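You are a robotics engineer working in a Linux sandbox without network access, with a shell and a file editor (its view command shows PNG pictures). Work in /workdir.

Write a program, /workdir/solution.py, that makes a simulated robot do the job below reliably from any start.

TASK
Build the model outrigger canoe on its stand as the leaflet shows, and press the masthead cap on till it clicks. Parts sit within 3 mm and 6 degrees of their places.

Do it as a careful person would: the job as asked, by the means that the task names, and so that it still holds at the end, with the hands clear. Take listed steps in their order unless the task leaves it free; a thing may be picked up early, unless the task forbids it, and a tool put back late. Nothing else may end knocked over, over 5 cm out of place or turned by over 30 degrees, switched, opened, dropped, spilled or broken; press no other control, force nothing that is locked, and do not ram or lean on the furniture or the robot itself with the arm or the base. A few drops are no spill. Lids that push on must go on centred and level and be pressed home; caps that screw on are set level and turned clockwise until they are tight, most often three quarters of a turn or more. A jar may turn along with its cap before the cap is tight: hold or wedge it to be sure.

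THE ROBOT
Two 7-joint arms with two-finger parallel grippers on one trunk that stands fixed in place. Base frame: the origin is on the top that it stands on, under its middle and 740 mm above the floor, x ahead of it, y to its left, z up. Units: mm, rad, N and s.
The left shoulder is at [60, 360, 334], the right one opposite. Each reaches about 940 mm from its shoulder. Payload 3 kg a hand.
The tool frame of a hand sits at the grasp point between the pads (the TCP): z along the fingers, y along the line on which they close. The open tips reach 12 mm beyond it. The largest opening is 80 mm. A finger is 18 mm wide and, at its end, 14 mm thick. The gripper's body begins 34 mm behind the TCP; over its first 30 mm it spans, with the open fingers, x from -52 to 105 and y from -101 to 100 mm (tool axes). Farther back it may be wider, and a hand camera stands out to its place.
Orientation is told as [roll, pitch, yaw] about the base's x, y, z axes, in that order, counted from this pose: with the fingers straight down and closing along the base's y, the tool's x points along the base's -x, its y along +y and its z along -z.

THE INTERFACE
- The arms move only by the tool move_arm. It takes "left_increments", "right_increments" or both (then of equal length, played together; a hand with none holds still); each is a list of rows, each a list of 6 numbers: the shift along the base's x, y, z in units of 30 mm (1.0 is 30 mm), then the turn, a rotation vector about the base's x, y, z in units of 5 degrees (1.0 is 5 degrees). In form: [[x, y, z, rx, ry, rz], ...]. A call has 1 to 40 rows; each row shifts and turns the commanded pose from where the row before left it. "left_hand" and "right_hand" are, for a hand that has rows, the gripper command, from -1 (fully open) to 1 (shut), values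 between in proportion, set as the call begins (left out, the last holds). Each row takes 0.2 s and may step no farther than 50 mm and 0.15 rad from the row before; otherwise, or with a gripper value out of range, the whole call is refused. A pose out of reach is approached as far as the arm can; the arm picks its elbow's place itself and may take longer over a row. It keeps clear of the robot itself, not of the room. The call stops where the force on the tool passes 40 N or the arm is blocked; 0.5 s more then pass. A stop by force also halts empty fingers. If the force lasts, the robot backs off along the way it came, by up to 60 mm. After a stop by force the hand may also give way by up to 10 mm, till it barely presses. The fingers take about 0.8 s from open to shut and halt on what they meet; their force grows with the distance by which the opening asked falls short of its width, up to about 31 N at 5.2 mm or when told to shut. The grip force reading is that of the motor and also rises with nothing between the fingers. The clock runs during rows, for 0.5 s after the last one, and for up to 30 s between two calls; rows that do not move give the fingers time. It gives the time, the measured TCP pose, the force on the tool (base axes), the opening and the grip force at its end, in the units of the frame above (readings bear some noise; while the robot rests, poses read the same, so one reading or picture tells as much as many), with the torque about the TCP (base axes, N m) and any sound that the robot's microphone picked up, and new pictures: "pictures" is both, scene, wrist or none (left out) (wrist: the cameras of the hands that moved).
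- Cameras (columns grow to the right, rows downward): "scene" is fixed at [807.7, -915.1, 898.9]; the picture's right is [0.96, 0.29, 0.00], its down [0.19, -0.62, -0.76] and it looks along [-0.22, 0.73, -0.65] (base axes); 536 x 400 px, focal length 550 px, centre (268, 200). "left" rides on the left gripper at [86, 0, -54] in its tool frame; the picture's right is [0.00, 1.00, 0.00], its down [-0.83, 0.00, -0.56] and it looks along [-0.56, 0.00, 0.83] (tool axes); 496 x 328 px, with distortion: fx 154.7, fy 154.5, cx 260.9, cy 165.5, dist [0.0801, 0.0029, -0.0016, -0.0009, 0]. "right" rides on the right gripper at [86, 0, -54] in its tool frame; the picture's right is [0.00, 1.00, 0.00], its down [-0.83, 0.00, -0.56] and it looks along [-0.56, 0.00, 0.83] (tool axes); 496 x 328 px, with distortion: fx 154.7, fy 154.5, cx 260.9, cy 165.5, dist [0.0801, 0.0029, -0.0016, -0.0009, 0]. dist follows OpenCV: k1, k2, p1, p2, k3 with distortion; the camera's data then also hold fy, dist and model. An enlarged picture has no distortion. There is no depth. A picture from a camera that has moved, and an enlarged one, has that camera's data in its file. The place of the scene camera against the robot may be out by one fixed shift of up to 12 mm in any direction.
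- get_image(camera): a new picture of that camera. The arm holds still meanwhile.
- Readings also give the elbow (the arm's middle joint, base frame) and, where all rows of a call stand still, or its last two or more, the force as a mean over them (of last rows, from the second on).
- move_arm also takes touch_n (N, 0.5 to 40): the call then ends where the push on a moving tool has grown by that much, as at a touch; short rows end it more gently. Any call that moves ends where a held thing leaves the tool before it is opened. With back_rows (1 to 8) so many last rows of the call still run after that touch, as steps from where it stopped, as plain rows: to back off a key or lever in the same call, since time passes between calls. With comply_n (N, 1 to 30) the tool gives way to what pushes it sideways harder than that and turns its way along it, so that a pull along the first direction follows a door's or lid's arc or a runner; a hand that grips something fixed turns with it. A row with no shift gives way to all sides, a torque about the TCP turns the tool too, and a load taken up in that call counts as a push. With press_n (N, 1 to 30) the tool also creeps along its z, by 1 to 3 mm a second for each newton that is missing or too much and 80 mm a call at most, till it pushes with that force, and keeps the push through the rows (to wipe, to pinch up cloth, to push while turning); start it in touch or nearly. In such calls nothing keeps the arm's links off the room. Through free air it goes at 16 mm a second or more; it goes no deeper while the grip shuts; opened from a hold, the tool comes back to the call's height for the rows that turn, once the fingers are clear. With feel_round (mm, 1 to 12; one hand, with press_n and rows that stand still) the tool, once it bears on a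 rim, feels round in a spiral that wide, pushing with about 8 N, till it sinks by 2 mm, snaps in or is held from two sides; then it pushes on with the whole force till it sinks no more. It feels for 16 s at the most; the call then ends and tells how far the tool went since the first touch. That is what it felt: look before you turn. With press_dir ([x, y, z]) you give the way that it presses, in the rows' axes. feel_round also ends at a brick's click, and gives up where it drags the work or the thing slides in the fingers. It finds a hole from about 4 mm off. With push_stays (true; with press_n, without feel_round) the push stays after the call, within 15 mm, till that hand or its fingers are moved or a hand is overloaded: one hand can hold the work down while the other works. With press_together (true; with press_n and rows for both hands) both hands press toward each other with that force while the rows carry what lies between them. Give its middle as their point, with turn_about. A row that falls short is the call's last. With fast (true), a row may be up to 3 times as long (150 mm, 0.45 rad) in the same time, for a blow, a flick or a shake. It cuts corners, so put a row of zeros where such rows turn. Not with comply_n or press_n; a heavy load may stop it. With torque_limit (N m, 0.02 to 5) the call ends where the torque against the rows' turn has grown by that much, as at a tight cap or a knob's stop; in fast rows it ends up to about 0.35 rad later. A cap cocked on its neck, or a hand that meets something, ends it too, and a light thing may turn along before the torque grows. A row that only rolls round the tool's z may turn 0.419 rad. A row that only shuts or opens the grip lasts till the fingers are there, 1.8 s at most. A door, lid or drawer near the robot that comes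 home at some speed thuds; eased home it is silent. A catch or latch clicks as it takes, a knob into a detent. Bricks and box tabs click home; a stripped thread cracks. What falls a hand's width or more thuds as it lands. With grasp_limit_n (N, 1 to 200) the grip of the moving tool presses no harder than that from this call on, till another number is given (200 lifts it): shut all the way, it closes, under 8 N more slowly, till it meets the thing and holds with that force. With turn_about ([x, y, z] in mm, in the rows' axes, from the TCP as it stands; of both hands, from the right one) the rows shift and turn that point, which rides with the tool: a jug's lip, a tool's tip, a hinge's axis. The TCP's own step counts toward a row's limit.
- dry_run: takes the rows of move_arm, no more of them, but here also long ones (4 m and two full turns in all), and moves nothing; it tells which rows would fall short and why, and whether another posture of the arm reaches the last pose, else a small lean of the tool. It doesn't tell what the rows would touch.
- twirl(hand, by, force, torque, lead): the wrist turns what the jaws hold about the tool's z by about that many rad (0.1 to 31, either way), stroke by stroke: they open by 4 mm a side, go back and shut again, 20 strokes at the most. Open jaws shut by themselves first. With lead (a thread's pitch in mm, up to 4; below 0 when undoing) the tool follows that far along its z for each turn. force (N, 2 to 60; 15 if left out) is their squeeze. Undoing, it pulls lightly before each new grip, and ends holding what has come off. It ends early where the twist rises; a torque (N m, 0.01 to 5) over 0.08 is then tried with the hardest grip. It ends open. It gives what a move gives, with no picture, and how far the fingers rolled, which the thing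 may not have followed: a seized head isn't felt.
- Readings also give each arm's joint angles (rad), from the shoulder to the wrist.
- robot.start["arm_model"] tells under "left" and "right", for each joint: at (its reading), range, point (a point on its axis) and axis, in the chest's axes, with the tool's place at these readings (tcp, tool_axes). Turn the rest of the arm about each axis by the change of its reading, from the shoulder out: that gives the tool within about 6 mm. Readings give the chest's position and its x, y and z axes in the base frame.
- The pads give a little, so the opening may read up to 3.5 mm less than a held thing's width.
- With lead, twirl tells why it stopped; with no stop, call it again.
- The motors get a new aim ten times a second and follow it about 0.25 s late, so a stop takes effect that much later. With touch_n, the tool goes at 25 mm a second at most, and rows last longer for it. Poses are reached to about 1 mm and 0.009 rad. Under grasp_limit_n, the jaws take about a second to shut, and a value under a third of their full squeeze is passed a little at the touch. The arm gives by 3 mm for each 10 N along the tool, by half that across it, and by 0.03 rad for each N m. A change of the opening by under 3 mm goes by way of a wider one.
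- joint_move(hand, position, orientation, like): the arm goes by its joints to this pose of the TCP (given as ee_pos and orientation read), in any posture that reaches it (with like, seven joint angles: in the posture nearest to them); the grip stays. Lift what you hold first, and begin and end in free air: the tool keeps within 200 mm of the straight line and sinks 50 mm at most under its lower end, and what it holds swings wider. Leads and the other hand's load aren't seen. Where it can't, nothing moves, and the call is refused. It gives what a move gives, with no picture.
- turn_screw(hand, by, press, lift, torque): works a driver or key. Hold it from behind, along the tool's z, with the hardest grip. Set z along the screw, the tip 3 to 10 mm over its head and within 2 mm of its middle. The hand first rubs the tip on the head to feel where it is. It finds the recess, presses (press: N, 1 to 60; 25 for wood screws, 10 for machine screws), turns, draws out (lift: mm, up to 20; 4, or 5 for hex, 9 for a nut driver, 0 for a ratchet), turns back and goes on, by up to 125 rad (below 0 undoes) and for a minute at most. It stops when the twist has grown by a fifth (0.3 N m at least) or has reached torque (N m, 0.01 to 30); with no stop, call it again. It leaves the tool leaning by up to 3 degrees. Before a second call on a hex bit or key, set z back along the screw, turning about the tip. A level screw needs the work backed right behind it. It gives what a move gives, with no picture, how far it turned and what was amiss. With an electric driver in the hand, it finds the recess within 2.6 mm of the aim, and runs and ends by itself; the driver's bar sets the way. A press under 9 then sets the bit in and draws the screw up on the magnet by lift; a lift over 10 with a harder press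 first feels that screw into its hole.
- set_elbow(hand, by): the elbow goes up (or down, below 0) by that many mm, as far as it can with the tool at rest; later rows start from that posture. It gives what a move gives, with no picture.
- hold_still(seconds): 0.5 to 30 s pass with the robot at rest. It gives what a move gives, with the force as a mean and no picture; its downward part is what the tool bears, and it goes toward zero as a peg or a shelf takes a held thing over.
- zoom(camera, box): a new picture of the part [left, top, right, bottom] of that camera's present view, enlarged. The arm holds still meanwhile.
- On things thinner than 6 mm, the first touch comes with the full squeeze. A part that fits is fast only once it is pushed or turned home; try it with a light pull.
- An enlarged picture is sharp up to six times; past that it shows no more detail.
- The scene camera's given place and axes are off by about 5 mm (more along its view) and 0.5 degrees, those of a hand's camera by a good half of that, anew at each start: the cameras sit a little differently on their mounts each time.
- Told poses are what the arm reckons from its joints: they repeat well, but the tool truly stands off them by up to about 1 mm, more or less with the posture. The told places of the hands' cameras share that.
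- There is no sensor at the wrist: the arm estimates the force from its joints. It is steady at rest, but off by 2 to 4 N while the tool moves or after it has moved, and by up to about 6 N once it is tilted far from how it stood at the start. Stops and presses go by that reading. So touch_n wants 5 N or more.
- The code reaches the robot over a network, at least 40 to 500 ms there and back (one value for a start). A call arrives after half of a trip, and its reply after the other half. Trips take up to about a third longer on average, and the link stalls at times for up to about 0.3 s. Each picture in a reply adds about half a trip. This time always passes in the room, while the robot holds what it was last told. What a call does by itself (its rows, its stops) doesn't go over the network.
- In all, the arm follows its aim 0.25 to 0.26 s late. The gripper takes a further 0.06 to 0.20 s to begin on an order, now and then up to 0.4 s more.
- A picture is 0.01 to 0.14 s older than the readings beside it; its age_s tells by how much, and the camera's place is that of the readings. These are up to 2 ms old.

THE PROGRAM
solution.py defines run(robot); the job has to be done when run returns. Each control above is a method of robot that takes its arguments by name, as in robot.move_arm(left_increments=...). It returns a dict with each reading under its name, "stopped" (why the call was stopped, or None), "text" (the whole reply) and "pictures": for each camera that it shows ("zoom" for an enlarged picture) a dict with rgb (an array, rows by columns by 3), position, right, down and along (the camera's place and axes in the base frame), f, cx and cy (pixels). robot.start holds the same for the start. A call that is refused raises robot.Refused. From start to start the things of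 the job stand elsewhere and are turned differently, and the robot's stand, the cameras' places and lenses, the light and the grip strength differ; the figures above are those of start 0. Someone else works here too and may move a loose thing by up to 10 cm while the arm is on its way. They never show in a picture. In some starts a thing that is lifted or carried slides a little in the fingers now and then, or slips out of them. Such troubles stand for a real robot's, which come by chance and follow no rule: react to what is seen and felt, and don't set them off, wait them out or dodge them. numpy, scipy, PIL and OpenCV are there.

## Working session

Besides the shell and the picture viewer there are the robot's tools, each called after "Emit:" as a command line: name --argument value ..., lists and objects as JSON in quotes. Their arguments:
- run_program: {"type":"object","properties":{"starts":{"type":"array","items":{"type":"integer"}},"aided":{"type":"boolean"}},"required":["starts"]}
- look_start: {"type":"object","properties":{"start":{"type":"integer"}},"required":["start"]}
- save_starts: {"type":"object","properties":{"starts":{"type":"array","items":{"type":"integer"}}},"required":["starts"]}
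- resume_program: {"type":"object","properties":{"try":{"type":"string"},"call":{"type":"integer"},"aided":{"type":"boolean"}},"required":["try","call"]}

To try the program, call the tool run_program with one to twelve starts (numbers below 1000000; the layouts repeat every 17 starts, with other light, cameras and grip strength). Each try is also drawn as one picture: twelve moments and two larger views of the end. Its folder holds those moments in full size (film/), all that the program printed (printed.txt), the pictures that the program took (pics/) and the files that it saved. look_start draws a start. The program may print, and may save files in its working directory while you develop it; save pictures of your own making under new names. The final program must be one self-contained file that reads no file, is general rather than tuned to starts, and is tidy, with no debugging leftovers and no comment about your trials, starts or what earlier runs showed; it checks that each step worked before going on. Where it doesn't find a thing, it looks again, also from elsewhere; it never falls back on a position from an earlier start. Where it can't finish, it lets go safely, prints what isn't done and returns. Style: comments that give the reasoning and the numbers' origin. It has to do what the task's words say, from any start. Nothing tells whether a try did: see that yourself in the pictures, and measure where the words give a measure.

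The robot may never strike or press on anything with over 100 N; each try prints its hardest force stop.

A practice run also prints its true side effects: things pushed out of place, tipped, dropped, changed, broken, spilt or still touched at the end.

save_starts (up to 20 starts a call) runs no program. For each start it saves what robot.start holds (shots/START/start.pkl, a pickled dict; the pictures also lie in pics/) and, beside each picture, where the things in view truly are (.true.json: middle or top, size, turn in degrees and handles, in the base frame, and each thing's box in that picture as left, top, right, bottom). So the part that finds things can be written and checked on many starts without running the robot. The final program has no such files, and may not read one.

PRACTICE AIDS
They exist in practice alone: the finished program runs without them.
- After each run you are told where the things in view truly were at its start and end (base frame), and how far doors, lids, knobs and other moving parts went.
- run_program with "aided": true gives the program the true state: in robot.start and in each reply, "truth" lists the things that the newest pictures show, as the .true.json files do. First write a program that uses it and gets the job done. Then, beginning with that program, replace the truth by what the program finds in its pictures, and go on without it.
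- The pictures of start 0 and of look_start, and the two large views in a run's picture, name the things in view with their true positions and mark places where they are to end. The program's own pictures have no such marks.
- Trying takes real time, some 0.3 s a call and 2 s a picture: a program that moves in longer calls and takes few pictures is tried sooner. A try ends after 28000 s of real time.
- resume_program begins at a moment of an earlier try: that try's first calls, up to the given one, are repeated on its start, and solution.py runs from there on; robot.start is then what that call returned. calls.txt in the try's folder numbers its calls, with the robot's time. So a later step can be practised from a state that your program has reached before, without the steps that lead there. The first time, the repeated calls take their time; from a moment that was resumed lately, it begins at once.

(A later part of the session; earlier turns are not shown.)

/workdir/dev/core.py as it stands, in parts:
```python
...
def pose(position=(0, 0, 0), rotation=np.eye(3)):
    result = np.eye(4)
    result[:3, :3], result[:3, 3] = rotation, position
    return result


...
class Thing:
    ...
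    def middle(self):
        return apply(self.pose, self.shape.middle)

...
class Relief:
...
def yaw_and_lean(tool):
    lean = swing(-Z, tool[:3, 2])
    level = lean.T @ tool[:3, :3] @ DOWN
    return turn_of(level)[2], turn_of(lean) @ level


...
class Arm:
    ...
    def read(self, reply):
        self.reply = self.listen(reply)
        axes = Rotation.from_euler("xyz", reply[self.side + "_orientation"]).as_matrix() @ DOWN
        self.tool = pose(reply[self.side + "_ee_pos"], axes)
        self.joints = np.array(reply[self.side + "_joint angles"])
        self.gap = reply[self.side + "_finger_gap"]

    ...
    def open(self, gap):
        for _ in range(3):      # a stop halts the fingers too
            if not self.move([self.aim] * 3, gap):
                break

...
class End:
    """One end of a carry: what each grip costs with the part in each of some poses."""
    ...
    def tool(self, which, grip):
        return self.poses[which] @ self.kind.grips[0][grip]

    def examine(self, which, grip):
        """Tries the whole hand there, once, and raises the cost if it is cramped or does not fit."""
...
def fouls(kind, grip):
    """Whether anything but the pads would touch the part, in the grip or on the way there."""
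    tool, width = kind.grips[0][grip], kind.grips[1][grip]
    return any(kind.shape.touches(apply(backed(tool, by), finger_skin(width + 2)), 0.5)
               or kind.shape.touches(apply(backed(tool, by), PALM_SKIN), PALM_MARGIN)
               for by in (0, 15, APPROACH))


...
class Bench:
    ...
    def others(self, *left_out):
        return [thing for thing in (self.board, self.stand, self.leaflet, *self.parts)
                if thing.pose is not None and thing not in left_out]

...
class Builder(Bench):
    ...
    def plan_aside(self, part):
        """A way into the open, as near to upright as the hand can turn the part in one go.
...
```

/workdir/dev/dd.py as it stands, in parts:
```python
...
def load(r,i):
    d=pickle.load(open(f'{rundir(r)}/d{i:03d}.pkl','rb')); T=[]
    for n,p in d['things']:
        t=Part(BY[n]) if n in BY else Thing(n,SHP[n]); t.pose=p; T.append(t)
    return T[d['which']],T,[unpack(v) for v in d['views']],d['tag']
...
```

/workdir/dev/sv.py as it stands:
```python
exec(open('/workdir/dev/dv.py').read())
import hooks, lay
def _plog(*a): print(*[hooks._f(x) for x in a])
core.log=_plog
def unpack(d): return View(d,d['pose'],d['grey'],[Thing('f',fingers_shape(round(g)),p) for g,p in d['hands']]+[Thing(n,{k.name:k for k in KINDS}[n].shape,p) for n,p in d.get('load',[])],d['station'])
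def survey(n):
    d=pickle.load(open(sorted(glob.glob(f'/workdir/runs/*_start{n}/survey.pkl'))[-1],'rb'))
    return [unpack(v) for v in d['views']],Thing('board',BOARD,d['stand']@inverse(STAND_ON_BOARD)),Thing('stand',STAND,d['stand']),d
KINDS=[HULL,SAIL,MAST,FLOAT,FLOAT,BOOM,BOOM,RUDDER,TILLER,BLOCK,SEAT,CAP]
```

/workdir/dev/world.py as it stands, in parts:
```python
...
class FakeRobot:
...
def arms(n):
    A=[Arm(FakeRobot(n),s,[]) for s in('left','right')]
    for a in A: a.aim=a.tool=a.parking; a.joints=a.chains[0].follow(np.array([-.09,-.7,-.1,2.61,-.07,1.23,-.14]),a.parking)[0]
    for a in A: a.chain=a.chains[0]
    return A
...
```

Emit:
run_program --starts '[1,3,6,8,10,12,13,14]' --aided true

```text
start 1: the program ran to its end; ended at 918 s after 493 calls; force stops 0; side effects: none; picture: runs/026_start1/film.png
truly, at the start (base frame, mm): canoe hull middle [435.0, -97.0, 42.0], turned 90.0 degrees; outrigger float middle [620.0, 185.0, 41.0], turned 180.0 degrees; cross boom middle [625.0, -295.0, 24.0], turned 180.0 degrees; outrigger float middle [612.0, 336.0, 29.0], turned -4.0 degrees; cross boom middle [625.0, -345.0, 24.0], turned 180.0 degrees; mast block middle [450.0, -385.0, 21.0], turned -147.0 degrees; stern seat middle [370.0, -352.0, 12.0], turned 113.0 degrees; canoe rudder middle [425.0, -315.0, 51.0], turned 90.0 degrees; canoe tiller middle [685.0, -200.0, 26.0], turned 90.0 degrees; canoe mast middle [625.0, 292.0, 93.0], turned 90.0 degrees; lateen sail middle [437.0, 205.0, 112.0], turned 90.0 degrees; masthead cap middle [538.0, 236.0, 21.0], turned 125.0 degrees; model stand middle [610.0, -40.0, 33.0], turned 90.0 degrees; canoe work board middle [555.0, -40.0, 66.0], turned 90.0 degrees; canoe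 leaflet middle [248.0, 1.0, 133.0], turned 88.0 degrees
truly, at the end (base frame, mm): canoe hull middle [610.0, -37.0, 54.0], turned 90.0 degrees; outrigger float middle [530.0, -40.0, 53.0], turned -91.0 degrees; cross boom middle [625.0, -295.0, 24.0], turned 180.0 degrees; outrigger float middle [480.0, -225.0, 41.0], turned 180.0 degrees; cross boom middle [625.0, -345.0, 24.0], turned 180.0 degrees; mast block middle [450.0, -385.0, 21.0], turned -147.0 degrees; stern seat middle [370.0, -352.0, 12.0], turned 113.0 degrees; canoe rudder middle [425.0, -315.0, 51.0], turned 90.0 degrees; canoe tiller middle [685.0, -200.0, 26.0], turned 90.0 degrees; canoe mast middle [625.0, 292.0, 93.0], turned 90.0 degrees; lateen sail middle [437.0, 205.0, 112.0], turned 90.0 degrees; masthead cap middle [538.0, 236.0, 21.0], turned 125.0 degrees
the float has slipped out of the fingers
the float does not sit squarely between the pads
no grip on the float suited its place, so it was laid down anew
the float has slipped out of the fingers
no grip on the float suited its place, so it was laid down anew
there is no way to carry the float
the model is not where it was
no grip on the float suited its place, so it was laid down anew
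the float has slipped out of the fingers
Not done, or not seen to be right: float, boom, boom, seat, mast block, rudder, tiller, mast, sail, cap

start 3: the program ran to its end; ended at 1050 s after 602 calls; force stops 0; side effects: none; picture: runs/026_start3/film.png
truly, at the start (base frame, mm): canoe hull middle [435.0, -47.0, 42.0], turned 90.0 degrees; outrigger float middle [620.0, 235.0, 41.0], turned 180.0 degrees; cross boom middle [625.0, -245.0, 24.0], turned 180.0 degrees; outrigger float middle [620.0, 290.0, 41.0], turned 180.0 degrees; cross boom middle [625.0, -295.0, 24.0], turned 180.0 degrees; mast block middle [457.0, -359.0, 18.0], turned -117.0 degrees; stern seat middle [546.0, -197.0, 17.0], turned -145.0 degrees; canoe rudder middle [425.0, -265.0, 51.0], turned 90.0 degrees; canoe tiller middle [685.0, -149.0, 26.0], turned 90.0 degrees; canoe mast middle [625.0, 342.0, 93.0], turned 90.0 degrees; lateen sail middle [437.0, 255.0, 112.0], turned 90.0 degrees; masthead cap middle [686.0, 416.0, 7.0], turned 39.0 degrees; model stand middle [610.0, 10.0, 33.0], turned 90.0 degrees; canoe work board middle [555.0, 10.0, 66.0], turned 90.0 degrees
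truly, at the end (base frame, mm): canoe hull middle [610.0, 13.0, 54.0], turned 90.0 degrees; outrigger float middle [530.0, 10.0, 53.0], turned -90.0 degrees; cross boom middle [610.0, 70.0, 73.0], turned 180.0 degrees; outrigger float middle [690.0, 10.0, 53.0], turned 90.0 degrees; cross boom middle [610.0, -50.0, 73.0], turned -180.0 degrees; mast block middle [457.0, -359.0, 18.0], turned -116.0 degrees; stern seat middle [546.0, -197.0, 17.0], turned -145.0 degrees; canoe rudder middle [425.0, -265.0, 51.0], turned 90.0 degrees; canoe tiller middle [685.0, -149.0, 26.0], turned 90.0 degrees; canoe mast middle [625.0, 342.0, 93.0], turned 90.0 degrees; lateen sail middle [437.0, 256.0, 112.0], turned 81.0 degrees; masthead cap middle [686.0, 416.0, 7.0], turned 39.0 degrees
truly, parts that move: yellow box wall top turns from 90 (shut) to 0 (open) degrees: -0 at the start, -0 to -0 on the way, -0 at the end
the float has slipped out of the fingers
no grip on the float suited its place, so it was laid down anew
carrying the float was stopped: short by 47 mm and 16 degrees
no grip on the float suited its place, so it was laid down anew
no grip on the float suited its place, so it was laid down anew
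the float has slipped out of the fingers
no grip on the float suited its place, so it was laid down anew
Not done, or not seen to be right: seat, mast block, rudder, tiller, mast, sail, cap

start 6: the program ran to its end; ended at 917 s after 474 calls; force stops 0; side effects: none; picture: runs/026_start6/film.png
truly, at the start (base frame, mm): canoe hull middle [435.0, -147.0, 42.0], turned 90.0 degrees; outrigger float middle [620.0, 135.0, 41.0], turned 180.0 degrees; cross boom middle [625.0, -345.0, 24.0], turned 180.0 degrees; outrigger float middle [620.0, 190.0, 41.0], turned 180.0 degrees; cross boom middle [625.0, -395.0, 24.0], turned 180.0 degrees; mast block middle [398.0, -461.0, 18.0], turned -119.0 degrees; stern seat middle [336.0, -347.0, 5.0], turned 13.0 degrees; canoe rudder middle [425.0, -365.0, 51.0], turned 90.0 degrees; canoe tiller middle [685.0, -249.0, 26.0], turned 90.0 degrees; canoe mast middle [625.0, 242.0, 93.0], turned 90.0 degrees; lateen sail middle [437.0, 155.0, 112.0], turned 90.0 degrees; masthead cap middle [491.0, 108.0, 21.0], turned 123.0 degrees; model stand middle [610.0, -90.0, 33.0], turned 90.0 degrees; canoe work board middle [555.0, -90.0, 66.0], turned 90.0 degrees; canoe leaflet middle [249.0, -85.0, 133.0], turned 93.0 degrees
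truly, at the end (base frame, mm): canoe hull middle [610.0, -87.0, 54.0], turned 90.0 degrees; outrigger float middle [690.0, -89.0, 53.0], turned 90.0 degrees; cross boom middle [610.0, -150.0, 72.0], turned -180.0 degrees; outrigger float middle [530.0, -89.0, 53.0], turned -90.0 degrees; cross boom middle [610.0, -30.0, 72.0], turned -180.0 degrees; mast block middle [398.0, -461.0, 18.0], turned -119.0 degrees; stern seat middle [336.0, -347.0, 5.0], turned 13.0 degrees; canoe rudder middle [425.0, -365.0, 51.0], turned 90.0 degrees; canoe tiller middle [685.0, -249.0, 26.0], turned 90.0 degrees; canoe mast middle [625.0, 242.0, 93.0], turned 90.0 degrees; lateen sail middle [437.0, 156.0, 112.0], turned 90.0 degrees; masthead cap middle [491.0, 108.0, 21.0], turned 123.0 degrees
the float has slipped out of the fingers
no grip on the float suited its place, so it was laid down anew
the float has slipped out of the fingers
Not done, or not seen to be right: seat, mast block, rudder, tiller, mast, sail, cap

start 8: the program ran to its end; ended at 784 s after 475 calls; force stops 0; side effects: none; picture: runs/026_start8/film.png
truly, at the start (base frame, mm): canoe hull middle [385.0, -47.0, 42.0], turned 90.0 degrees; outrigger float middle [520.0, 423.0, 29.0], turned 26.0 degrees; cross boom middle [575.0, -245.0, 24.0], turned 180.0 degrees; outrigger float middle [570.0, 290.0, 41.0], turned 180.0 degrees; cross boom middle [575.0, -295.0, 24.0], turned 180.0 degrees; mast block middle [508.0, -363.0, 15.0], turned 0.0 degrees; stern seat middle [273.0, -267.0, 5.0], turned -49.0 degrees; canoe tiller middle [635.0, -149.0, 26.0], turned 90.0 degrees; canoe mast middle [575.0, 342.0, 93.0], turned 90.0 degrees; lateen sail middle [387.0, 255.0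, 112.0], turned 90.0 degrees; masthead cap middle [435.0, 270.0, 21.0], turned -96.0 degrees; model stand middle [560.0, 10.0, 33.0], turned 90.0 degrees; canoe work board middle [505.0, 10.0, 66.0], turned 90.0 degrees
truly, at the end (base frame, mm): canoe hull middle [560.0, 13.0, 54.0], turned 90.0 degrees; outrigger float middle [640.0, 10.0, 53.0], turned 90.0 degrees; cross boom middle [560.0, -50.0, 73.0], turned 180.0 degrees; outrigger float middle [480.0, 10.0, 53.0], turned 90.0 degrees; cross boom middle [561.0, 71.0, 73.0], turned 180.0 degrees; mast block middle [508.0, -363.0, 15.0], turned 0.0 degrees; stern seat middle [273.0, -267.0, 5.0], turned -49.0 degrees; canoe rudder middle [375.0, -265.0, 51.0], turned 90.0 degrees; canoe tiller middle [635.0, -149.0, 26.0], turned 90.0 degrees; canoe mast middle [575.0, 342.0, 93.0], turned 90.0 degrees; lateen sail middle [387.0, 255.0, 112.0], turned 90.0 degrees; masthead cap middle [435.0, 270.0, 21.0], turned -96.0 degrees
the float has slipped out of the fingers
the float has slipped out of the fingers
no grip on the float suited its place, so it was laid down anew
Not done, or not seen to be right: seat, mast block, rudder, tiller, mast, sail, cap

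start 10: the program ran to its end; ended at 829 s after 515 calls; force stops 0; side effects: none; picture: runs/026_start10/film.png
truly, at the start (base frame, mm): canoe hull middle [435.0, -97.0, 42.0], turned 90.0 degrees; outrigger float middle [620.0, 185.0, 41.0], turned 180.0 degrees; cross boom middle [625.0, -295.0, 24.0], turned 180.0 degrees; outrigger float middle [620.0, 240.0, 41.0], turned 180.0 degrees; cross boom middle [625.0, -345.0, 24.0], turned 180.0 degrees; mast block middle [427.0, -395.0, 21.0], turned 104.0 degrees; stern seat middle [637.0, -244.0, 17.0], turned 39.0 degrees; canoe rudder middle [425.0, -315.0, 51.0], turned 90.0 degrees; canoe tiller middle [685.0, -199.0, 26.0], turned 90.0 degrees; canoe mast middle [625.0, 292.0, 93.0], turned 90.0 degrees; lateen sail middle [437.0, 205.0, 112.0], turned 90.0 degrees; masthead cap middle [697.0, 335.0, 9.0], turned -48.0 degrees; model stand middle [610.0, -40.0, 33.0], turned 90.0 degrees; canoe work board middle [555.0, -40.0, 66.0], turned 90.0 degrees; canoe leaflet middle [250.0, -72.0, 133.0], turned 96.0 degrees
truly, at the end (base frame, mm): canoe hull middle [610.0, -37.0, 54.0], turned 90.0 degrees; outrigger float middle [530.0, -40.0, 53.0], turned 90.0 degrees; cross boom middle [610.0, -100.0, 73.0], turned 180.0 degrees; outrigger float middle [690.0, -40.0, 53.0], turned 91.0 degrees; cross boom middle [610.0, 19.0, 73.0], turned 180.0 degrees; mast block middle [427.0, -395.0, 21.0], turned 104.0 degrees; stern seat middle [637.0, -244.0, 17.0], turned 39.0 degrees; canoe rudder middle [425.0, -315.0, 51.0], turned 90.0 degrees; canoe tiller middle [685.0, -199.0, 26.0], turned 90.0 degrees; canoe mast middle [625.0, 292.0, 93.0], turned 90.0 degrees; lateen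 sail middle [437.0, 205.0, 112.0], turned 90.0 degrees; masthead cap middle [517.0, 112.0, 21.0], turned -108.0 degrees
the float has slipped out of the fingers
no grip on the float suited its place, so it was laid down anew
the float has slipped out of the fingers
Not done, or not seen to be right: seat, mast block, rudder, tiller, mast, sail, cap

start 12: the program ran to its end; ended at 883 s after 441 calls; force stops 0; side effects: none; picture: runs/026_start12/film.png
truly, at the start (base frame, mm): canoe hull middle [435.0, -47.0, 42.0], turned 90.0 degrees; outrigger float middle [620.0, 235.0, 41.0], turned 180.0 degrees; cross boom middle [625.0, -245.0, 24.0], turned 180.0 degrees; outrigger float middle [682.0, 417.0, 30.0], turned 104.0 degrees; cross boom middle [625.0, -295.0, 24.0], turned 180.0 degrees; mast block middle [581.0, -191.0, 21.0], turned -48.0 degrees; stern seat middle [322.0, -286.0, 5.0], turned -57.0 degrees; canoe rudder middle [425.0, -265.0, 51.0], turned 90.0 degrees; canoe tiller middle [685.0, -149.0, 26.0], turned 90.0 degrees; canoe mast middle [625.0, 342.0, 93.0], turned 90.0 degrees; lateen sail middle [437.0, 255.0, 112.0], turned 90.0 degrees; masthead cap middle [595.0, 397.0, 9.0], turned 153.0 degrees; model stand middle [610.0, 10.0, 33.0], turned 90.0 degrees; canoe work board middle [555.0, 10.0, 66.0], turned 90.0 degrees; canoe leaflet middle [249.0, 19.0, 133.0], turned 88.0 degrees
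truly, at the end (base frame, mm): canoe hull middle [610.0, 13.0, 54.0], turned 90.0 degrees; outrigger float middle [530.0, 10.0, 53.0], turned 90.0 degrees; cross boom middle [610.0, 69.0, 73.0], turned 180.0 degrees; outrigger float middle [690.0, 10.0, 53.0], turned -90.0 degrees; cross boom middle [611.0, -50.0, 73.0], turned -180.0 degrees; mast block middle [581.0, -191.0, 21.0], turned -48.0 degrees; stern seat middle [322.0, -286.0, 5.0], turned -57.0 degrees; canoe rudder middle [425.0, -265.0, 51.0], turned 90.0 degrees; canoe tiller middle [685.0, -150.0, 26.0], turned 90.0 degrees; canoe mast middle [625.0, 342.0, 93.0], turned 90.0 degrees; lateen sail middle [437.0, 255.0, 112.0], turned 90.0 degrees; masthead cap middle [595.0, 397.0, 9.0], turned 153.0 degrees
the float has slipped out of the fingers
the float has slipped out of the fingers
Not done, or not seen to be right: seat, mast block, rudder, tiller, mast, sail, cap

start 13: the program ran to its end; ended at 1206 s after 645 calls; force stops 0; side effects: none; picture: runs/026_start13/film.png
truly, at the start (base frame, mm): canoe hull middle [435.0, -47.0, 42.0], turned 90.0 degrees; outrigger float middle [620.0, 235.0, 41.0], turned 180.0 degrees; cross boom middle [625.0, -245.0, 24.0], turned 180.0 degrees; outrigger float middle [519.0, 398.0, 30.0], turned 61.0 degrees; cross boom middle [625.0, -295.0, 24.0], turned 180.0 degrees; mast block middle [416.0, -328.0, 21.0], turned 39.0 degrees; stern seat middle [567.0, -185.0, 17.0], turned -174.0 degrees; canoe rudder middle [425.0, -265.0, 51.0], turned 90.0 degrees; canoe tiller middle [685.0, -149.0, 26.0], turned 90.0 degrees; canoe mast middle [625.0, 342.0, 93.0], turned 90.0 degrees; lateen sail middle [437.0, 255.0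, 112.0], turned 90.0 degrees; masthead cap middle [633.0, 383.0, 8.0], turned -176.0 degrees; model stand middle [610.0, 10.0, 33.0], turned 90.0 degrees; canoe work board middle [555.0, 10.0, 66.0], turned 90.0 degrees
truly, at the end (base frame, mm): canoe hull middle [610.0, 13.0, 54.0], turned 90.0 degrees; outrigger float middle [530.0, 10.0, 53.0], turned 90.0 degrees; cross boom middle [610.0, 70.0, 73.0], turned -180.0 degrees; outrigger float middle [690.0, 10.0, 53.0], turned 90.0 degrees; cross boom middle [611.0, -50.0, 73.0], turned -180.0 degrees; mast block middle [416.0, -328.0, 21.0], turned 39.0 degrees; stern seat middle [567.0, -185.0, 17.0], turned -174.0 degrees; canoe rudder middle [425.0, -265.0, 51.0], turned 90.0 degrees; canoe tiller middle [685.0, -150.0, 26.0], turned 90.0 degrees; canoe mast middle [625.0, 342.0, 93.0], turned 90.0 degrees; lateen sail middle [437.0, 255.0, 112.0], turned 90.0 degrees; masthead cap middle [633.0, 383.0, 8.0], turned -176.0 degrees
the float has slipped out of the fingers
no grip on the float suited its place, so it was laid down anew
the float has slipped out of the fingers
no grip on the float suited its place, so it was laid down anew
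no grip on the float suited its place, so it was laid down anew
no grip on the float suited its place, so it was laid down anew
the boom has slipped out of the fingers
Not done, or not seen to be right: seat, mast block, rudder, tiller, mast, sail, cap

start 14: the program ran to its end; ended at 531 s after 300 calls; force stops 0; side effects: none; picture: runs/026_start14/film.png
truly, at the start (base frame, mm): canoe hull middle [406.0, -197.0, 42.0], turned 86.0 degrees; outrigger float middle [620.0, 85.0, 41.0], turned 180.0 degrees; cross boom middle [625.0, -395.0, 24.0], turned 180.0 degrees; outrigger float middle [562.0, 219.0, 41.0], turned 79.0 degrees; cross boom middle [625.0, -445.0, 24.0], turned 180.0 degrees; mast block middle [600.0, -531.0, 9.0], turned -157.0 degrees; stern seat middle [682.0, -510.0, 12.0], turned -9.0 degrees; canoe rudder middle [425.0, -415.0, 51.0], turned 90.0 degrees; canoe tiller middle [685.0, -299.0, 26.0], turned 90.0 degrees; canoe mast middle [625.0, 192.0, 93.0], turned 90.0 degrees; lateen sail middle [437.0, 105.0, 112.0], turned 90.0 degrees; masthead cap middle [485.0, 9.0, 21.0], turned -71.0 degrees; model stand middle [610.0, -140.0, 33.0], turned 90.0 degrees; canoe work board middle [555.0, -140.0, 66.0], turned 90.0 degrees; canoe leaflet middle [255.0, -95.0, 133.0], turned 89.0 degrees
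truly, at the end (base frame, mm): canoe hull middle [610.0, -137.0, 54.0], turned 90.0 degrees; outrigger float middle [476.0, -299.0, 22.0], turned -176.0 degrees; cross boom middle [625.0, -395.0, 24.0], turned 180.0 degrees; outrigger float middle [562.0, 219.0, 41.0], turned 79.0 degrees; cross boom middle [625.0, -445.0, 24.0], turned 180.0 degrees; mast block middle [600.0, -531.0, 9.0], turned -157.0 degrees; stern seat middle [682.0, -511.0, 12.0], turned -8.0 degrees; canoe rudder middle [425.0, -415.0, 51.0], turned 90.0 degrees; canoe tiller middle [685.0, -300.0, 26.0], turned 90.0 degrees; canoe mast middle [625.0, 192.0, 93.0], turned 90.0 degrees; lateen sail middle [437.0, 105.0, 112.0], turned 90.0 degrees; masthead cap middle [485.0, 9.0, 21.0], turned -71.0 degrees
the hull has slipped out of the fingers
the float has slipped out of the fingers
the hand has no room to grip the float
the hand has no room to grip the float
the hand has no room to grip the float
the hand has no room to grip the float
the hand has no room to grip the float
the hand has no room to grip the float
the hand has no room to grip the float
Not done, or not seen to be right: float, float, boom, boom, seat, mast block, rudder, tiller, mast, sail, cap
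```

```bash
cd /workdir; grep -nE "=====|plan |TROUBLE|FORCED|inspect|in hand|gripped|followed|model |review" runs/026_start1/printed.txt | sed -n 8,110p | cut -c1-230
```

```text
(no output)
```

```bash
cd /workdir; grep -nE "=====|plan |TROUBLE|FORCED|inspect|gripped" runs/026_start14/printed.txt | sed -n 1,30p | cut -c1-230; echo; grep -nE "=====|plan |TROUBLE|FORCED|inspect|gripped" runs/026_start3/printed.txt | sed -n 5,50p | cut -c1-230
```

```text
(no output)
```

```bash
cd /workdir; ls runs/026_start1 | head; cat dev/hooks.py | head -40; cat dev/dd.py
```

```text
calls.txt
d001.pkl
d002.pkl
d003.pkl
d004.pkl
d005.pkl
d006.pkl
d007.pkl
d008.pkl
d009.pkl
# development only: logging
import pickle, time, numpy as np
np.set_printoptions(suppress=True, precision=2, linewidth=200)
_LOG=[None]
def _f(a):
    if isinstance(a,(float,np.floating)): return f'{a:.2f}'
    if isinstance(a,(list,tuple)): return '['+' '.join(_f(x) for x in a)+']'
    if isinstance(a,np.ndarray) and a.ndim==1: return '('+' '.join(f'{x:.1f}' if abs(x)>=10 else f'{x:.2f}' for x in a)+')'
    return str(a)
def log(*a):
    if _LOG[0] is None: _LOG[0]=open('log.txt','w')
    print(*[_f(x) for x in a],file=_LOG[0],flush=True)
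def pack(v): return dict(rgb=v.rgb.astype('u1'),pose=v.pose,f=v.f,cx=v.centre[0]+.5,cy=v.centre[1]+.5,grey=v.grey,hands=[(2*(h.shape.solids[3].points[:,1].min()+.8),h.pose) for h in v.hands[:1]],load=[(h.name,h.pose) for h in v.hands[1:]],station=id(v.station))
_N=[0]
def dump(tag,thing,views,bench):
    _N[0]+=1; T=bench.others(); log('   #',_N[0],tag)
    pickle.dump(dict(tag=tag,which=T.index(thing) if thing in T else -1,things=[(t.name,t.pose) for t in T],views=[pack(v) for v in views]),open(f'd{_N[0]:03d}.pkl','wb'))
def log_reply(reply):
    if reply.get('heard') or reply.get('stopped'): log('   !',reply.get('clock'),(reply.get('stopped') or '')[:110],reply.get('heard'))
def usage():
    import resource
    r=resource.getrusage(resource.RUSAGE_SELF); return f'cpu {r.ru_utime+r.ru_stime:.0f} rss {r.ru_maxrss//1024}'
exec(open('/workdir/dev/world.py').read())
BY={k.name:k for k in KN.values()}; SHP={'board':BOARD,'stand':STAND,'leaflet':LEAFLET}
def rundir(r): return sorted(glob.glob(f'/workdir/runs/*{r}'))[-1]
def load(r,i):
    d=pickle.load(open(f'{rundir(r)}/d{i:03d}.pkl','rb')); T=[]
    for n,p in d['things']:
        t=Part(BY[n]) if n in BY else Thing(n,SHP[n]); t.pose=p; T.append(t)
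    return T[d['which']],T,[unpack(v) for v in d['views']],d['tag']
def index(r):
    o=[]
    for f in sorted(glob.glob(rundir(r)+'/d*.pkl')):
        d=pickle.load(open(f,'rb')); o.append((int(f[-7:-4]),d['tag'],d['things'][d['which']][0]))
    return o
def show(r,ids,k=1.0,cols=3,all=False):
    ims=[]
    for i in ids:
        t,T,V,tag=load(r,i)
        for v in V:
            im=draw(v,T if all else [t],T,k); cv2.putText(im,f'{i} {tag} {t.name}',(3,12),0,.45,(255,255,255)); ims.append(im)
    sheet([ims[i:i+cols] for i in range(0,len(ims),cols)],'/workdir/pics/a.png')
if sys.argv[0].endswith('dd.py'):
    r=sys.argv[1]
    if len(sys.argv)==2: print(' '.join(f'{i}:{t}:{n}' for i,t,n in index(r)))
    else: show(r,[int(x) for x in sys.argv[2:] if x!='all'],all='all' in sys.argv)
```

```bash
cd /workdir; grep -nE "=====|TROUBLE|FORCED|^inspect|in hand|gripped|followed|review|!" runs/026_start1/log.txt | sed -n 8,90p | cut -c1-150
```

```text
147:inspect hull 0.87 (610.0 -37.3 53.8) (0.01 0.00 1.00) (0.41 0.55 89.9)
152:===== float 192.40 cpu 77 rss 378
154:inspect float 0.97 (620.0 185.1 40.4) (-0.00 -0.00 1.00) (0.25 -0.23 -0.06)
160:gripped 9.50 10.00 (0.20 0.16 -0.34 0.06 -0.02 0.53) (1.70 -1.10 0.80)
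161:in hand 1 0.32 283 (-0.05 -0.03 -0.23 0.39 0.67 -0.82) 9.50
162:in hand 1 0.90 285 (1.73 -0.01 2.33 0.39 1.38 0.08) 9.50
164:FORCED DROP float (667.7 86.0 123.4)
166:TROUBLE the float has slipped out of the fingers
204:inspect float 0.89 (691.8 44.3 34.6) (0.96 -0.26 0.01) (69.5 62.3 51.5)
207:inspect float 0.92 (692.1 43.9 33.9) (0.96 -0.26 0.04) (68.4 61.4 51.9)
215:review hull [[0.82 True] [0.82 True]]
216:   # 15 review
228:===== float 304.90 cpu 87 rss 378
230:inspect float 0.94 (691.4 44.4 34.2) (0.96 -0.26 0.02) (69.1 62.3 51.2)
238:gripped 8.80 10.00 (-0.18 0.50 -0.75 -0.06 0.30 0.42) (-1.40 -1.10 0.80)
239:in hand 1 0.95 213 (-0.23 0.12 -0.17 0.22 0.53 -0.03) 8.80
241:in hand 1 0.21 217 (0.18 0.13 0.33 0.10 0.93 0.03) 8.80
242:in hand 9 0.43 196 (-11.1 0.04 15.2 -1.22 -1.48 6.75) 8.80
244:TROUBLE the float does not sit squarely between the pads
247:===== float 386.30 cpu 98 rss 408
249:inspect float 0.96 (691.9 44.6 34.2) (0.97 -0.25 0.05) (-67.3 74.3 -88.2)
256:gripped 8.80 10.00 (-0.91 -0.23 0.80 0.13 -0.09 0.40) (-1.40 -0.10 0.00)
257:in hand 1 0.95 213 (-0.56 0.13 0.41 0.10 -0.26 -0.12) 8.80
259:in hand 1 0.95 214 (-0.16 0.02 0.24 0.01 -0.13 0.12) 8.80
262:TROUBLE no grip on the float suited its place, so it was laid down anew
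269:review hull [[0.85 True] [0.86 True]]
270:   # 24 review
282:===== float 459.70 cpu 105 rss 408
284:inspect float 0.95 (726.1 -310.1 16.8) (-0.93 0.00 0.37) (-53.0 -53.0 78.1)
290:gripped 8.80 10.00 (0.50 0.50 0.13 -0.10 -0.07 0.09) (-0.40 -2.00 0.40)
291:in hand 1 0.94 215 (-0.81 0.04 -0.28 -1.34 -1.14 0.83) 8.80
293:in hand 1 0.93 215 (-0.15 0.05 0.07 0.09 -0.09 0.11) 8.80
297:in hand 1 0.96 215 (-0.09 0.05 0.09 0.06 -0.04 0.07) 8.80
300:   ! 517.50 stopped in row 10 (right hand): the force on the tool changed by as much as was asked; the commanded pose now  None
302:in hand 1 0.97 214 (-0.16 -0.01 0.00 0.11 -0.00 0.09) 8.80
306:inspect float 0.98 (530.1 -40.3 52.7) (-0.01 0.00 1.00) (0.44 -0.51 -89.9)
311:===== float 535.80 cpu 108 rss 408
346:inspect float 0.85 (612.2 336.0 28.4) (-0.00 0.00 1.00) (-0.25 -0.12 -3.66)
352:gripped 9.00 10.00 (0.32 0.57 0.87 0.13 0.19 -0.30) (0.40 0.30 0.30)
353:in hand 1 0.91 334 (0.37 0.11 -0.13 0.02 0.11 0.21) 9.00
355:in hand 1 0.85 329 (0.15 0.01 -0.19 -0.05 0.24 -0.10) 9.00
357:FORCED DROP float (444.7 1.36 70.2)
359:TROUBLE the float has slipped out of the fingers
367:inspect float 0.95 (441.5 -13.2 33.0) (-0.01 -1.00 -0.03) (91.2 -8.83 7.48)
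370:inspect float 0.92 (441.4 -13.3 32.7) (-0.01 -1.00 -0.02) (90.7 -8.98 7.87)
378:review hull [[0.80 True] [0.81 True]]
384:review float [[0.96 True] [0.96 True]]
385:   # 39 review
396:===== float 638.90 cpu 119 rss 408
398:inspect float 0.95 (441.8 -13.3 33.4) (-0.01 -1.00 -0.03) (91.4 -8.96 8.12)
405:gripped 8.80 10.00 (0.72 0.52 -0.20 0.17 -0.44 0.09) (-1.70 -1.40 0.80)
406:in hand 1 0.96 219 (0.00 0.35 0.09 -0.18 0.87 -0.37) 8.80
408:in hand 1 0.95 219 (-0.20 0.21 0.01 0.10 -0.05 -0.16) 8.80
411:TROUBLE no grip on the float suited its place, so it was laid down anew
412:===== float 695.80 cpu 123 rss 410
414:inspect float 0.93 (482.5 -220.4 21.8) (-0.51 -0.86 0.00) (87.5 -23.8 -24.3)
422:gripped 8.80 10.00 (-0.23 0.28 -0.04 0.02 -0.06 0.04) (-1.20 -0.10 1.60)
423:in hand 1 0.94 247 (0.76 0.06 0.09 0.64 1.42 -0.50) 8.80
425:TROUBLE there is no way to carry the float
428:followed 0.00 0 (0.00 0.00 0.00 0.00 0.00 0.00)
429:TROUBLE the model is not where it was
430:===== float 745.50 cpu 146 rss 418
431:inspect float 0 (482.3 -221.0 22.1) (-0.51 -0.86 0.01) (-30.2 -109.6 110.3)
436:inspect float 0.91 (482.2 -221.7 22.1) (-0.52 -0.85 -0.03) (89.2 -24.9 -24.2)
443:gripped 8.80 10.00 (-0.04 -0.57 0.25 -0.03 0.28 -0.32) (-0.80 -0.80 2.20)
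444:in hand 1 0.90 216 (-0.49 0.06 0.32 -1.31 -0.16 0.61) 8.80
446:in hand 1 0.93 209 (-0.20 -0.01 0.01 -0.17 -0.12 0.05) 8.80
449:TROUBLE no grip on the float suited its place, so it was laid down anew
450:===== float 840.60 cpu 167 rss 418
452:inspect float 0.94 (727.1 -310.8 16.6) (-0.93 -0.01 0.36) (-53.4 -53.8 78.6)
459:gripped 8.80 10.00 (0.16 0.58 -0.42 0.10 -0.25 0.00) (-1.50 -1.80 2.90)
460:in hand 1 0.92 233 (0.11 -0.04 0.58 -1.30 0.10 0.99) 8.80
462:TROUBLE the float has slipped out of the fingers
464:inspect float 0.96 (480.5 -225.3 40.4) (0.00 0.01 1.00) (-0.60 0.05 -0.37)
472:review hull [[0.79 True] [0.79 True]]
478:review float [[0.94 True] [0.92 True]]
479:   # 56 review
```

```bash
cd /workdir; grep -nE "=====|TROUBLE|FORCED|inspect|gripped" runs/026_start14/log.txt | sed -n 10,26p | cut -c1-150; echo; grep -nE "=====|TROUBLE|FORCED|^inspect|gripped" runs/026_start3/log.txt | sed -n 5,50p | cut -c1-150
```

```text
125:===== hull 197.60 cpu 84 rss 370
127:inspect hull 0.98 (636.3 -137.6 45.5) (0.97 0.01 0.23) (59.6 59.3 75.8)
128:   # 7 inspect
135:gripped 36.40 37.20 (0.21 -0.17 0.11 -0.18 -0.08 0.10) (-1.40 -2.20 0.90)
175:inspect hull 0.89 (609.6 -137.9 53.5) (0.02 0.00 1.00) (1.06 1.11 90.8)
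176:   # 14 inspect
180:===== float 275.30 cpu 93 rss 373
182:inspect float 0.96 (619.9 84.8 40.5) (0.00 0.01 1.00) (-0.67 0.02 -0.27)
183:   # 15 inspect
188:gripped 9.10 10.00 (-0.15 -0.30 0.24 -0.09 0.35 -0.16) (0.10 -1.40 0.10)
193:FORCED DROP float (477.2 -318.7 69.0)
195:TROUBLE the float has slipped out of the fingers
202:inspect float 0.96 (475.6 -299.4 21.9) (-0.08 1.00 -0.02) (5.23 -126.3 -124.2)
203:   # 19 inspect
205:inspect float 0.94 (475.6 -299.3 21.9) (-0.08 1.00 -0.02) (5.26 -126.5 -124.0)
206:   # 20 inspect
226:===== float 387.80 cpu 98 rss 382

149:===== float 197.00 cpu 72 rss 373
151:inspect float 0.90 (619.5 234.6 40.3) (-0.01 -0.00 1.00) (0.23 -0.32 0.00)
157:gripped 9.30 10.00 (-0.05 -0.21 -0.42 -0.22 0.16 0.14) (0.00 -1.00 0.60)
160:FORCED DROP float (644.0 193.4 125.1)
162:TROUBLE the float has slipped out of the fingers
169:inspect float 0.91 (620.4 226.5 22.3) (0.06 1.00 0.01) (3.79 124.9 125.9)
172:inspect float 0.89 (620.4 226.0 21.7) (0.06 1.00 -0.02) (3.60 126.4 124.2)
193:===== float 298.20 cpu 77 rss 373
195:inspect float 0.89 (620.8 226.6 22.0) (0.06 1.00 0.02) (3.71 124.1 126.8)
202:gripped 8.80 10.00 (0.53 -0.48 0.48 0.00 0.28 -0.23) (1.50 -1.70 1.10)
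208:TROUBLE no grip on the float suited its place, so it was laid down anew
209:===== float 358.50 cpu 86 rss 411
211:inspect float 0.94 (643.5 371.3 17.3) (0.01 -0.92 0.40) (-0.55 98.1 -150.3)
219:gripped 8.60 10.00 (0.61 -0.18 0.55 0.45 -0.32 -0.18) (0.90 -0.30 0.30)
222:TROUBLE carrying the float was stopped: short by 47 mm and 16 degrees
244:===== float 471.60 cpu 101 rss 418
251:inspect float 0.91 (644.2 371.9 17.1) (0.03 -0.93 0.37) (68.1 1.04 1.26)
259:gripped 8.60 10.00 (-0.56 -0.10 -0.50 0.14 0.38 0.12) (-0.30 -1.00 -0.30)
265:TROUBLE no grip on the float suited its place, so it was laid down anew
266:===== float 540.70 cpu 118 rss 427
279:inspect float 0.95 (725.6 279.7 17.4) (-0.90 -0.01 0.45) (49.3 -49.4 -79.0)
286:gripped 8.60 10.00 (-0.44 0.08 0.76 -0.28 0.14 0.33) (1.40 -0.50 1.10)
293:TROUBLE no grip on the float suited its place, so it was laid down anew
294:===== float 595.50 cpu 127 rss 427
296:inspect float 0.98 (445.4 54.4 40.1) (-0.01 0.01 1.00) (0.28 -0.76 -119.8)
302:gripped 9.30 10.00 (-0.22 0.33 -0.05 0.13 -0.01 0.30) (2.20 0.20 0.80)
317:inspect float 0.98 (529.4 10.2 52.3) (-0.01 -0.00 1.00) (0.53 -0.40 -89.9)
322:===== float 661.70 cpu 131 rss 427
324:inspect float 0.98 (619.7 290.0 40.4) (-0.00 0.00 1.00) (-0.14 -0.07 0.05)
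330:gripped 9.30 10.00 (0.42 0.07 0.09 -0.13 -0.15 -0.43) (2.30 -0.40 2.10)
335:FORCED DROP float (464.3 -162.4 67.6)
337:TROUBLE the float has slipped out of the fingers
344:inspect float 0.94 (472.6 -146.5 26.6) (0.44 0.90 -0.01) (23.0 112.6 110.6)
347:inspect float 0.92 (472.9 -146.4 26.7) (0.44 0.90 0.00) (22.5 112.1 110.5)
373:===== float 758.00 cpu 137 rss 427
410:inspect float 0.88 (472.2 -146.2 26.5) (0.44 0.90 0.04) (21.5 109.6 112.5)
417:gripped 8.60 10.00 (0.39 0.09 -0.07 -0.16 -0.27 0.32) (-0.60 -0.80 0.00)
423:TROUBLE no grip on the float suited its place, so it was laid down anew
424:===== float 819.00 cpu 146 rss 427
426:inspect float 0.93 (647.4 -351.7 17.7) (-0.00 0.91 0.42) (-65.0 -0.11 -0.17)
432:gripped 9.00 10.00 (-0.06 0.55 0.22 0.13 -0.19 -0.24) (1.40 0.20 -0.80)
447:inspect float 0.97 (690.7 9.36 52.2) (-0.01 -0.00 1.00) (0.40 -0.27 -89.6)
452:===== boom 887.80 cpu 149 rss 427
454:inspect boom 0.99 (625.4 -245.9 23.6) (-0.00 -0.01 1.00) (0.68 -0.17 0.30)
460:gripped 13.10 14.00 (-0.31 -0.53 -0.29 -0.12 0.36 -0.15) (-0.80 0.40 1.00)
478:inspect boom 0.98 (609.5 69.5 72.4) (0.00 0.01 -1.00) (-0.43 179.8 0.98)
```

```bash
cd /workdir; sed -n 226,240p runs/026_start14/log.txt | cut -c1-200; python3 dev/dd.py 026_start14 | cut -c1-700; cat dev/world.py | head -50
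```

```text
===== float 387.80 cpu 98 rss 382
  guess float (475.6 -299.4 22.1) (-0.08 1.00 -0.02) 0.94 490 0.53
inspect float 0.94 (475.6 -299.4 22.1) (-0.08 1.00 -0.02) (5.38 -126.5 -124.1)
   # 22 inspect
TROUBLE the hand has no room to grip the float
===== float 400.50 cpu 100 rss 382
  guess float (475.6 -299.4 21.9) (-0.08 1.00 -0.02) 0.93 485 0.53
inspect float 0.93 (475.6 -299.4 21.9) (-0.08 1.00 -0.02) (5.42 -126.9 -123.8)
   # 23 inspect
TROUBLE the hand has no room to grip the float
model 0.80 635 (0.29 -0.15 -0.05 -0.00 -0.00 -0.02)
seated hull 0.83 530 (-0.04 -0.00 -0.02 0.00 0.00 0.02)
  guess hull (609.2 -137.9 53.7) (0.00 0.00 1.00) 0.83 545 0.57
sits hull 0.50 0.51 (-0.37 0.34 -0.07 0.22 0.03 0.46)
  guess hull (609.3 -137.8 53.7) (0.00 0.00 1.00) 0.83 538 0.57
1:leaflet:leaflet 2:inspect:hull 3:ready:hull 4:hand:hull 5:inspect:hull 6:inspect:hull 7:inspect:hull 8:ready:hull 9:hand:hull 10:hand:hull 11:mate:stand 12:hand:hull 13:hand:hull 14:inspect:hull 15:inspect:float 16:ready:float 17:hand:float 18:hand:float 19:inspect:float 20:inspect:float 21:review:stand 22:inspect:float 23:inspect:float 24:review:stand 25:inspect:float 26:inspect:float 27:inspect:float 28:review:stand 29:inspect:float 30:inspect:float
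exec(open('/workdir/dev/sv.py').read())
KN={'hull':HULL,'float':FLOAT,'boom':BOOM,'block':BLOCK,'seat':SEAT,'rudder':RUDDER,'tiller':TILLER,'mast':MAST,'sail':SAIL,'cap':CAP}
class FakeRobot:
    def __init__(s,n): s.start=pickle.load(open(f'/workdir/shots/{n}/start.pkl','rb'))
def arms(n):
    A=[Arm(FakeRobot(n),s,[]) for s in('left','right')]
    for a in A: a.aim=a.tool=a.parking; a.joints=a.chains[0].follow(np.array([-.09,-.7,-.1,2.61,-.07,1.23,-.14]),a.parking)[0]
    for a in A: a.chain=a.chains[0]
    return A
def world(n):
    T=lay.truths(n); B=[t for t in T if t['name']=='canoe work board'][0]['centre']
    board=Thing('board',BOARD,upright((B[0],B[1],0))); stand=Thing('stand',STAND,board.pose@STAND_ON_BOARD)
    L=[t for t in T if 'leaflet' in t['name']]; L=L[0] if L else dict(centre=[205.4,-7.6,0],yaw=94.3) if n==8 else dict(centre=[B[0]-296,B[1],0],yaw=90)
    leaf=Thing('leaflet',LEAFLET,upright((*L['centre'][:2],0),L['yaw']-90)@pose((96,0,0)))
    parts=[]; rel=Relief([board,stand])
    for t in T:
        k=KN.get(t['name'].split()[-1])
        if k in (None,SAIL,MAST,RUDDER,TILLER,BOOM): continue
        p=Part(k); R=turn(t['yaw']*Z)@(turn(t['tilt']*X) if t['tilt']>60 else np.eye(3))
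        p.pose=pose(t['centre']-R@k.shape.middle,R)
        if 10<t['tilt']<60: p.pose=bedded(k.shape,p.pose,rel)
        else: p.pose=shifted(p.pose,-rel.room(np.vstack([p.corners,apply(p.pose,k.shape.skin(400)[0])]),0)*Z)
        parts.append(p)
    for k in (SAIL,MAST,RUDDER,TILLER,BOOM):
        for h in k.homes: p=Part(k); p.pose=board.pose@h; parts.append(p)
    return [board,stand,leaf],parts
S=lambda x,z,yaw=0,y=0: upright((x,y,z),yaw)
ORDER=[(HULL,[S(0,0)]),(FLOAT,[S(0,0,0,80),S(0,0,0,-80)]),(BOOM,[S(60,44,90),S(-60,44,90)]),(SEAT,[S(-99,44)]),(BLOCK,[S(8,44)]),(RUDDER,[S(-153,44)]),(TILLER,[S(-153,64)]),(MAST,[S(8,44)]),(SAIL,[S(8,179)]),(CAP,[S(8,196)])]

def bedded(shape, where, relief):
    """The pose, tilted like the ground under it and set down on that ground."""
    skin = shape.skin(160)[0]
    points = apply(where, skin)
    middle = points.mean(0)
    slope = np.linalg.lstsq((points - middle)[:, :2], relief.under(points, -1), rcond=None)[0]
    where = nudge(pose(middle), np.r_[0, 0, 0, turn_of(swing(Z, (*-slope, 1)))]) @ where
    return shifted(where, (1 - relief.room(apply(where, skin), -1)) * Z)
```

```bash
cd /workdir; cat > /tmp/r1.py <<'E'
import sys
exec(open('/workdir/dev/dd.py').read().split("if sys.argv[0]")[0])
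core.log=print
def rebuilt(r,i,n):
    t,T,V,tag=load(r,i); b=Builder(FakeRobot(n)); b.arms=arms(n); b.board,b.stand,b.leaflet=T[:3]; b.parts=T[3:]
    return b,t
if __name__=='__main__':
    b,t=rebuilt('026_start14',23,14)
    print(t.pose,[(p.name,p.middle.round()) for p in b.parts])
    R=Relief(b.others(t))
    for arm in b.arms:
        e=End(arm,t.kind,t.pose@t.kind.twins,R); ok=[]
        for a,g in zip(*np.nonzero(np.isfinite(e.costs))):
            if not fouls(t.kind,g):
                e.examine(a,g)
                if np.isfinite(e.costs[a,g]): ok.append((a,g))
        print(arm.side,len(ok),sorted({(round(e.tool(a,g)[0,3],-1),round(yaw_and_lean(e.tool(a,g))[0],-1),round(yaw_and_lean(e.tool(a,g))[1][1])) for a,g in ok}))
    print(b.plan_aside(t))
E
timeout 300 python3 /tmp/r1.py 2>&1 | tail -n 12 | sed 's/np.float64//g' | cut -c1-900; tail -n 4 runs/026_start14/calls.txt | cut -c1-200
```

```text
[[  -1.     -0.01   -0.08  477.79]
 [  -0.08    0.02    1.   -327.77]
 [  -0.01    1.     -0.02   22.58]
 [   0.      0.      0.      1.  ]] [('sail', array([435., 104., 114.])), ('hull', array([ 609., -138.,   54.])), ('float', array([ 476., -299.,   22.])), ('float', array([563., 215.,  40.])), ('mast', array([624., 191.,  93.])), ('boom', array([ 625., -395.,   24.])), ('boom', array([ 625., -445.,   24.])), ('rudder', array([ 425., -415.,   50.])), ('mast block', array([ 600., -533.,    9.])), ('tiller', array([ 685., -299.,   25.])), ('seat', array([ 678., -509.,   16.])), ('cap', array([485.,  10.,  21.]))]
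left 0 []
right 0 []
None
297 521.7 s zoom
298 526.8 s move_arm
299 529.9 s move_arm
300 530.8 s joint_move
```

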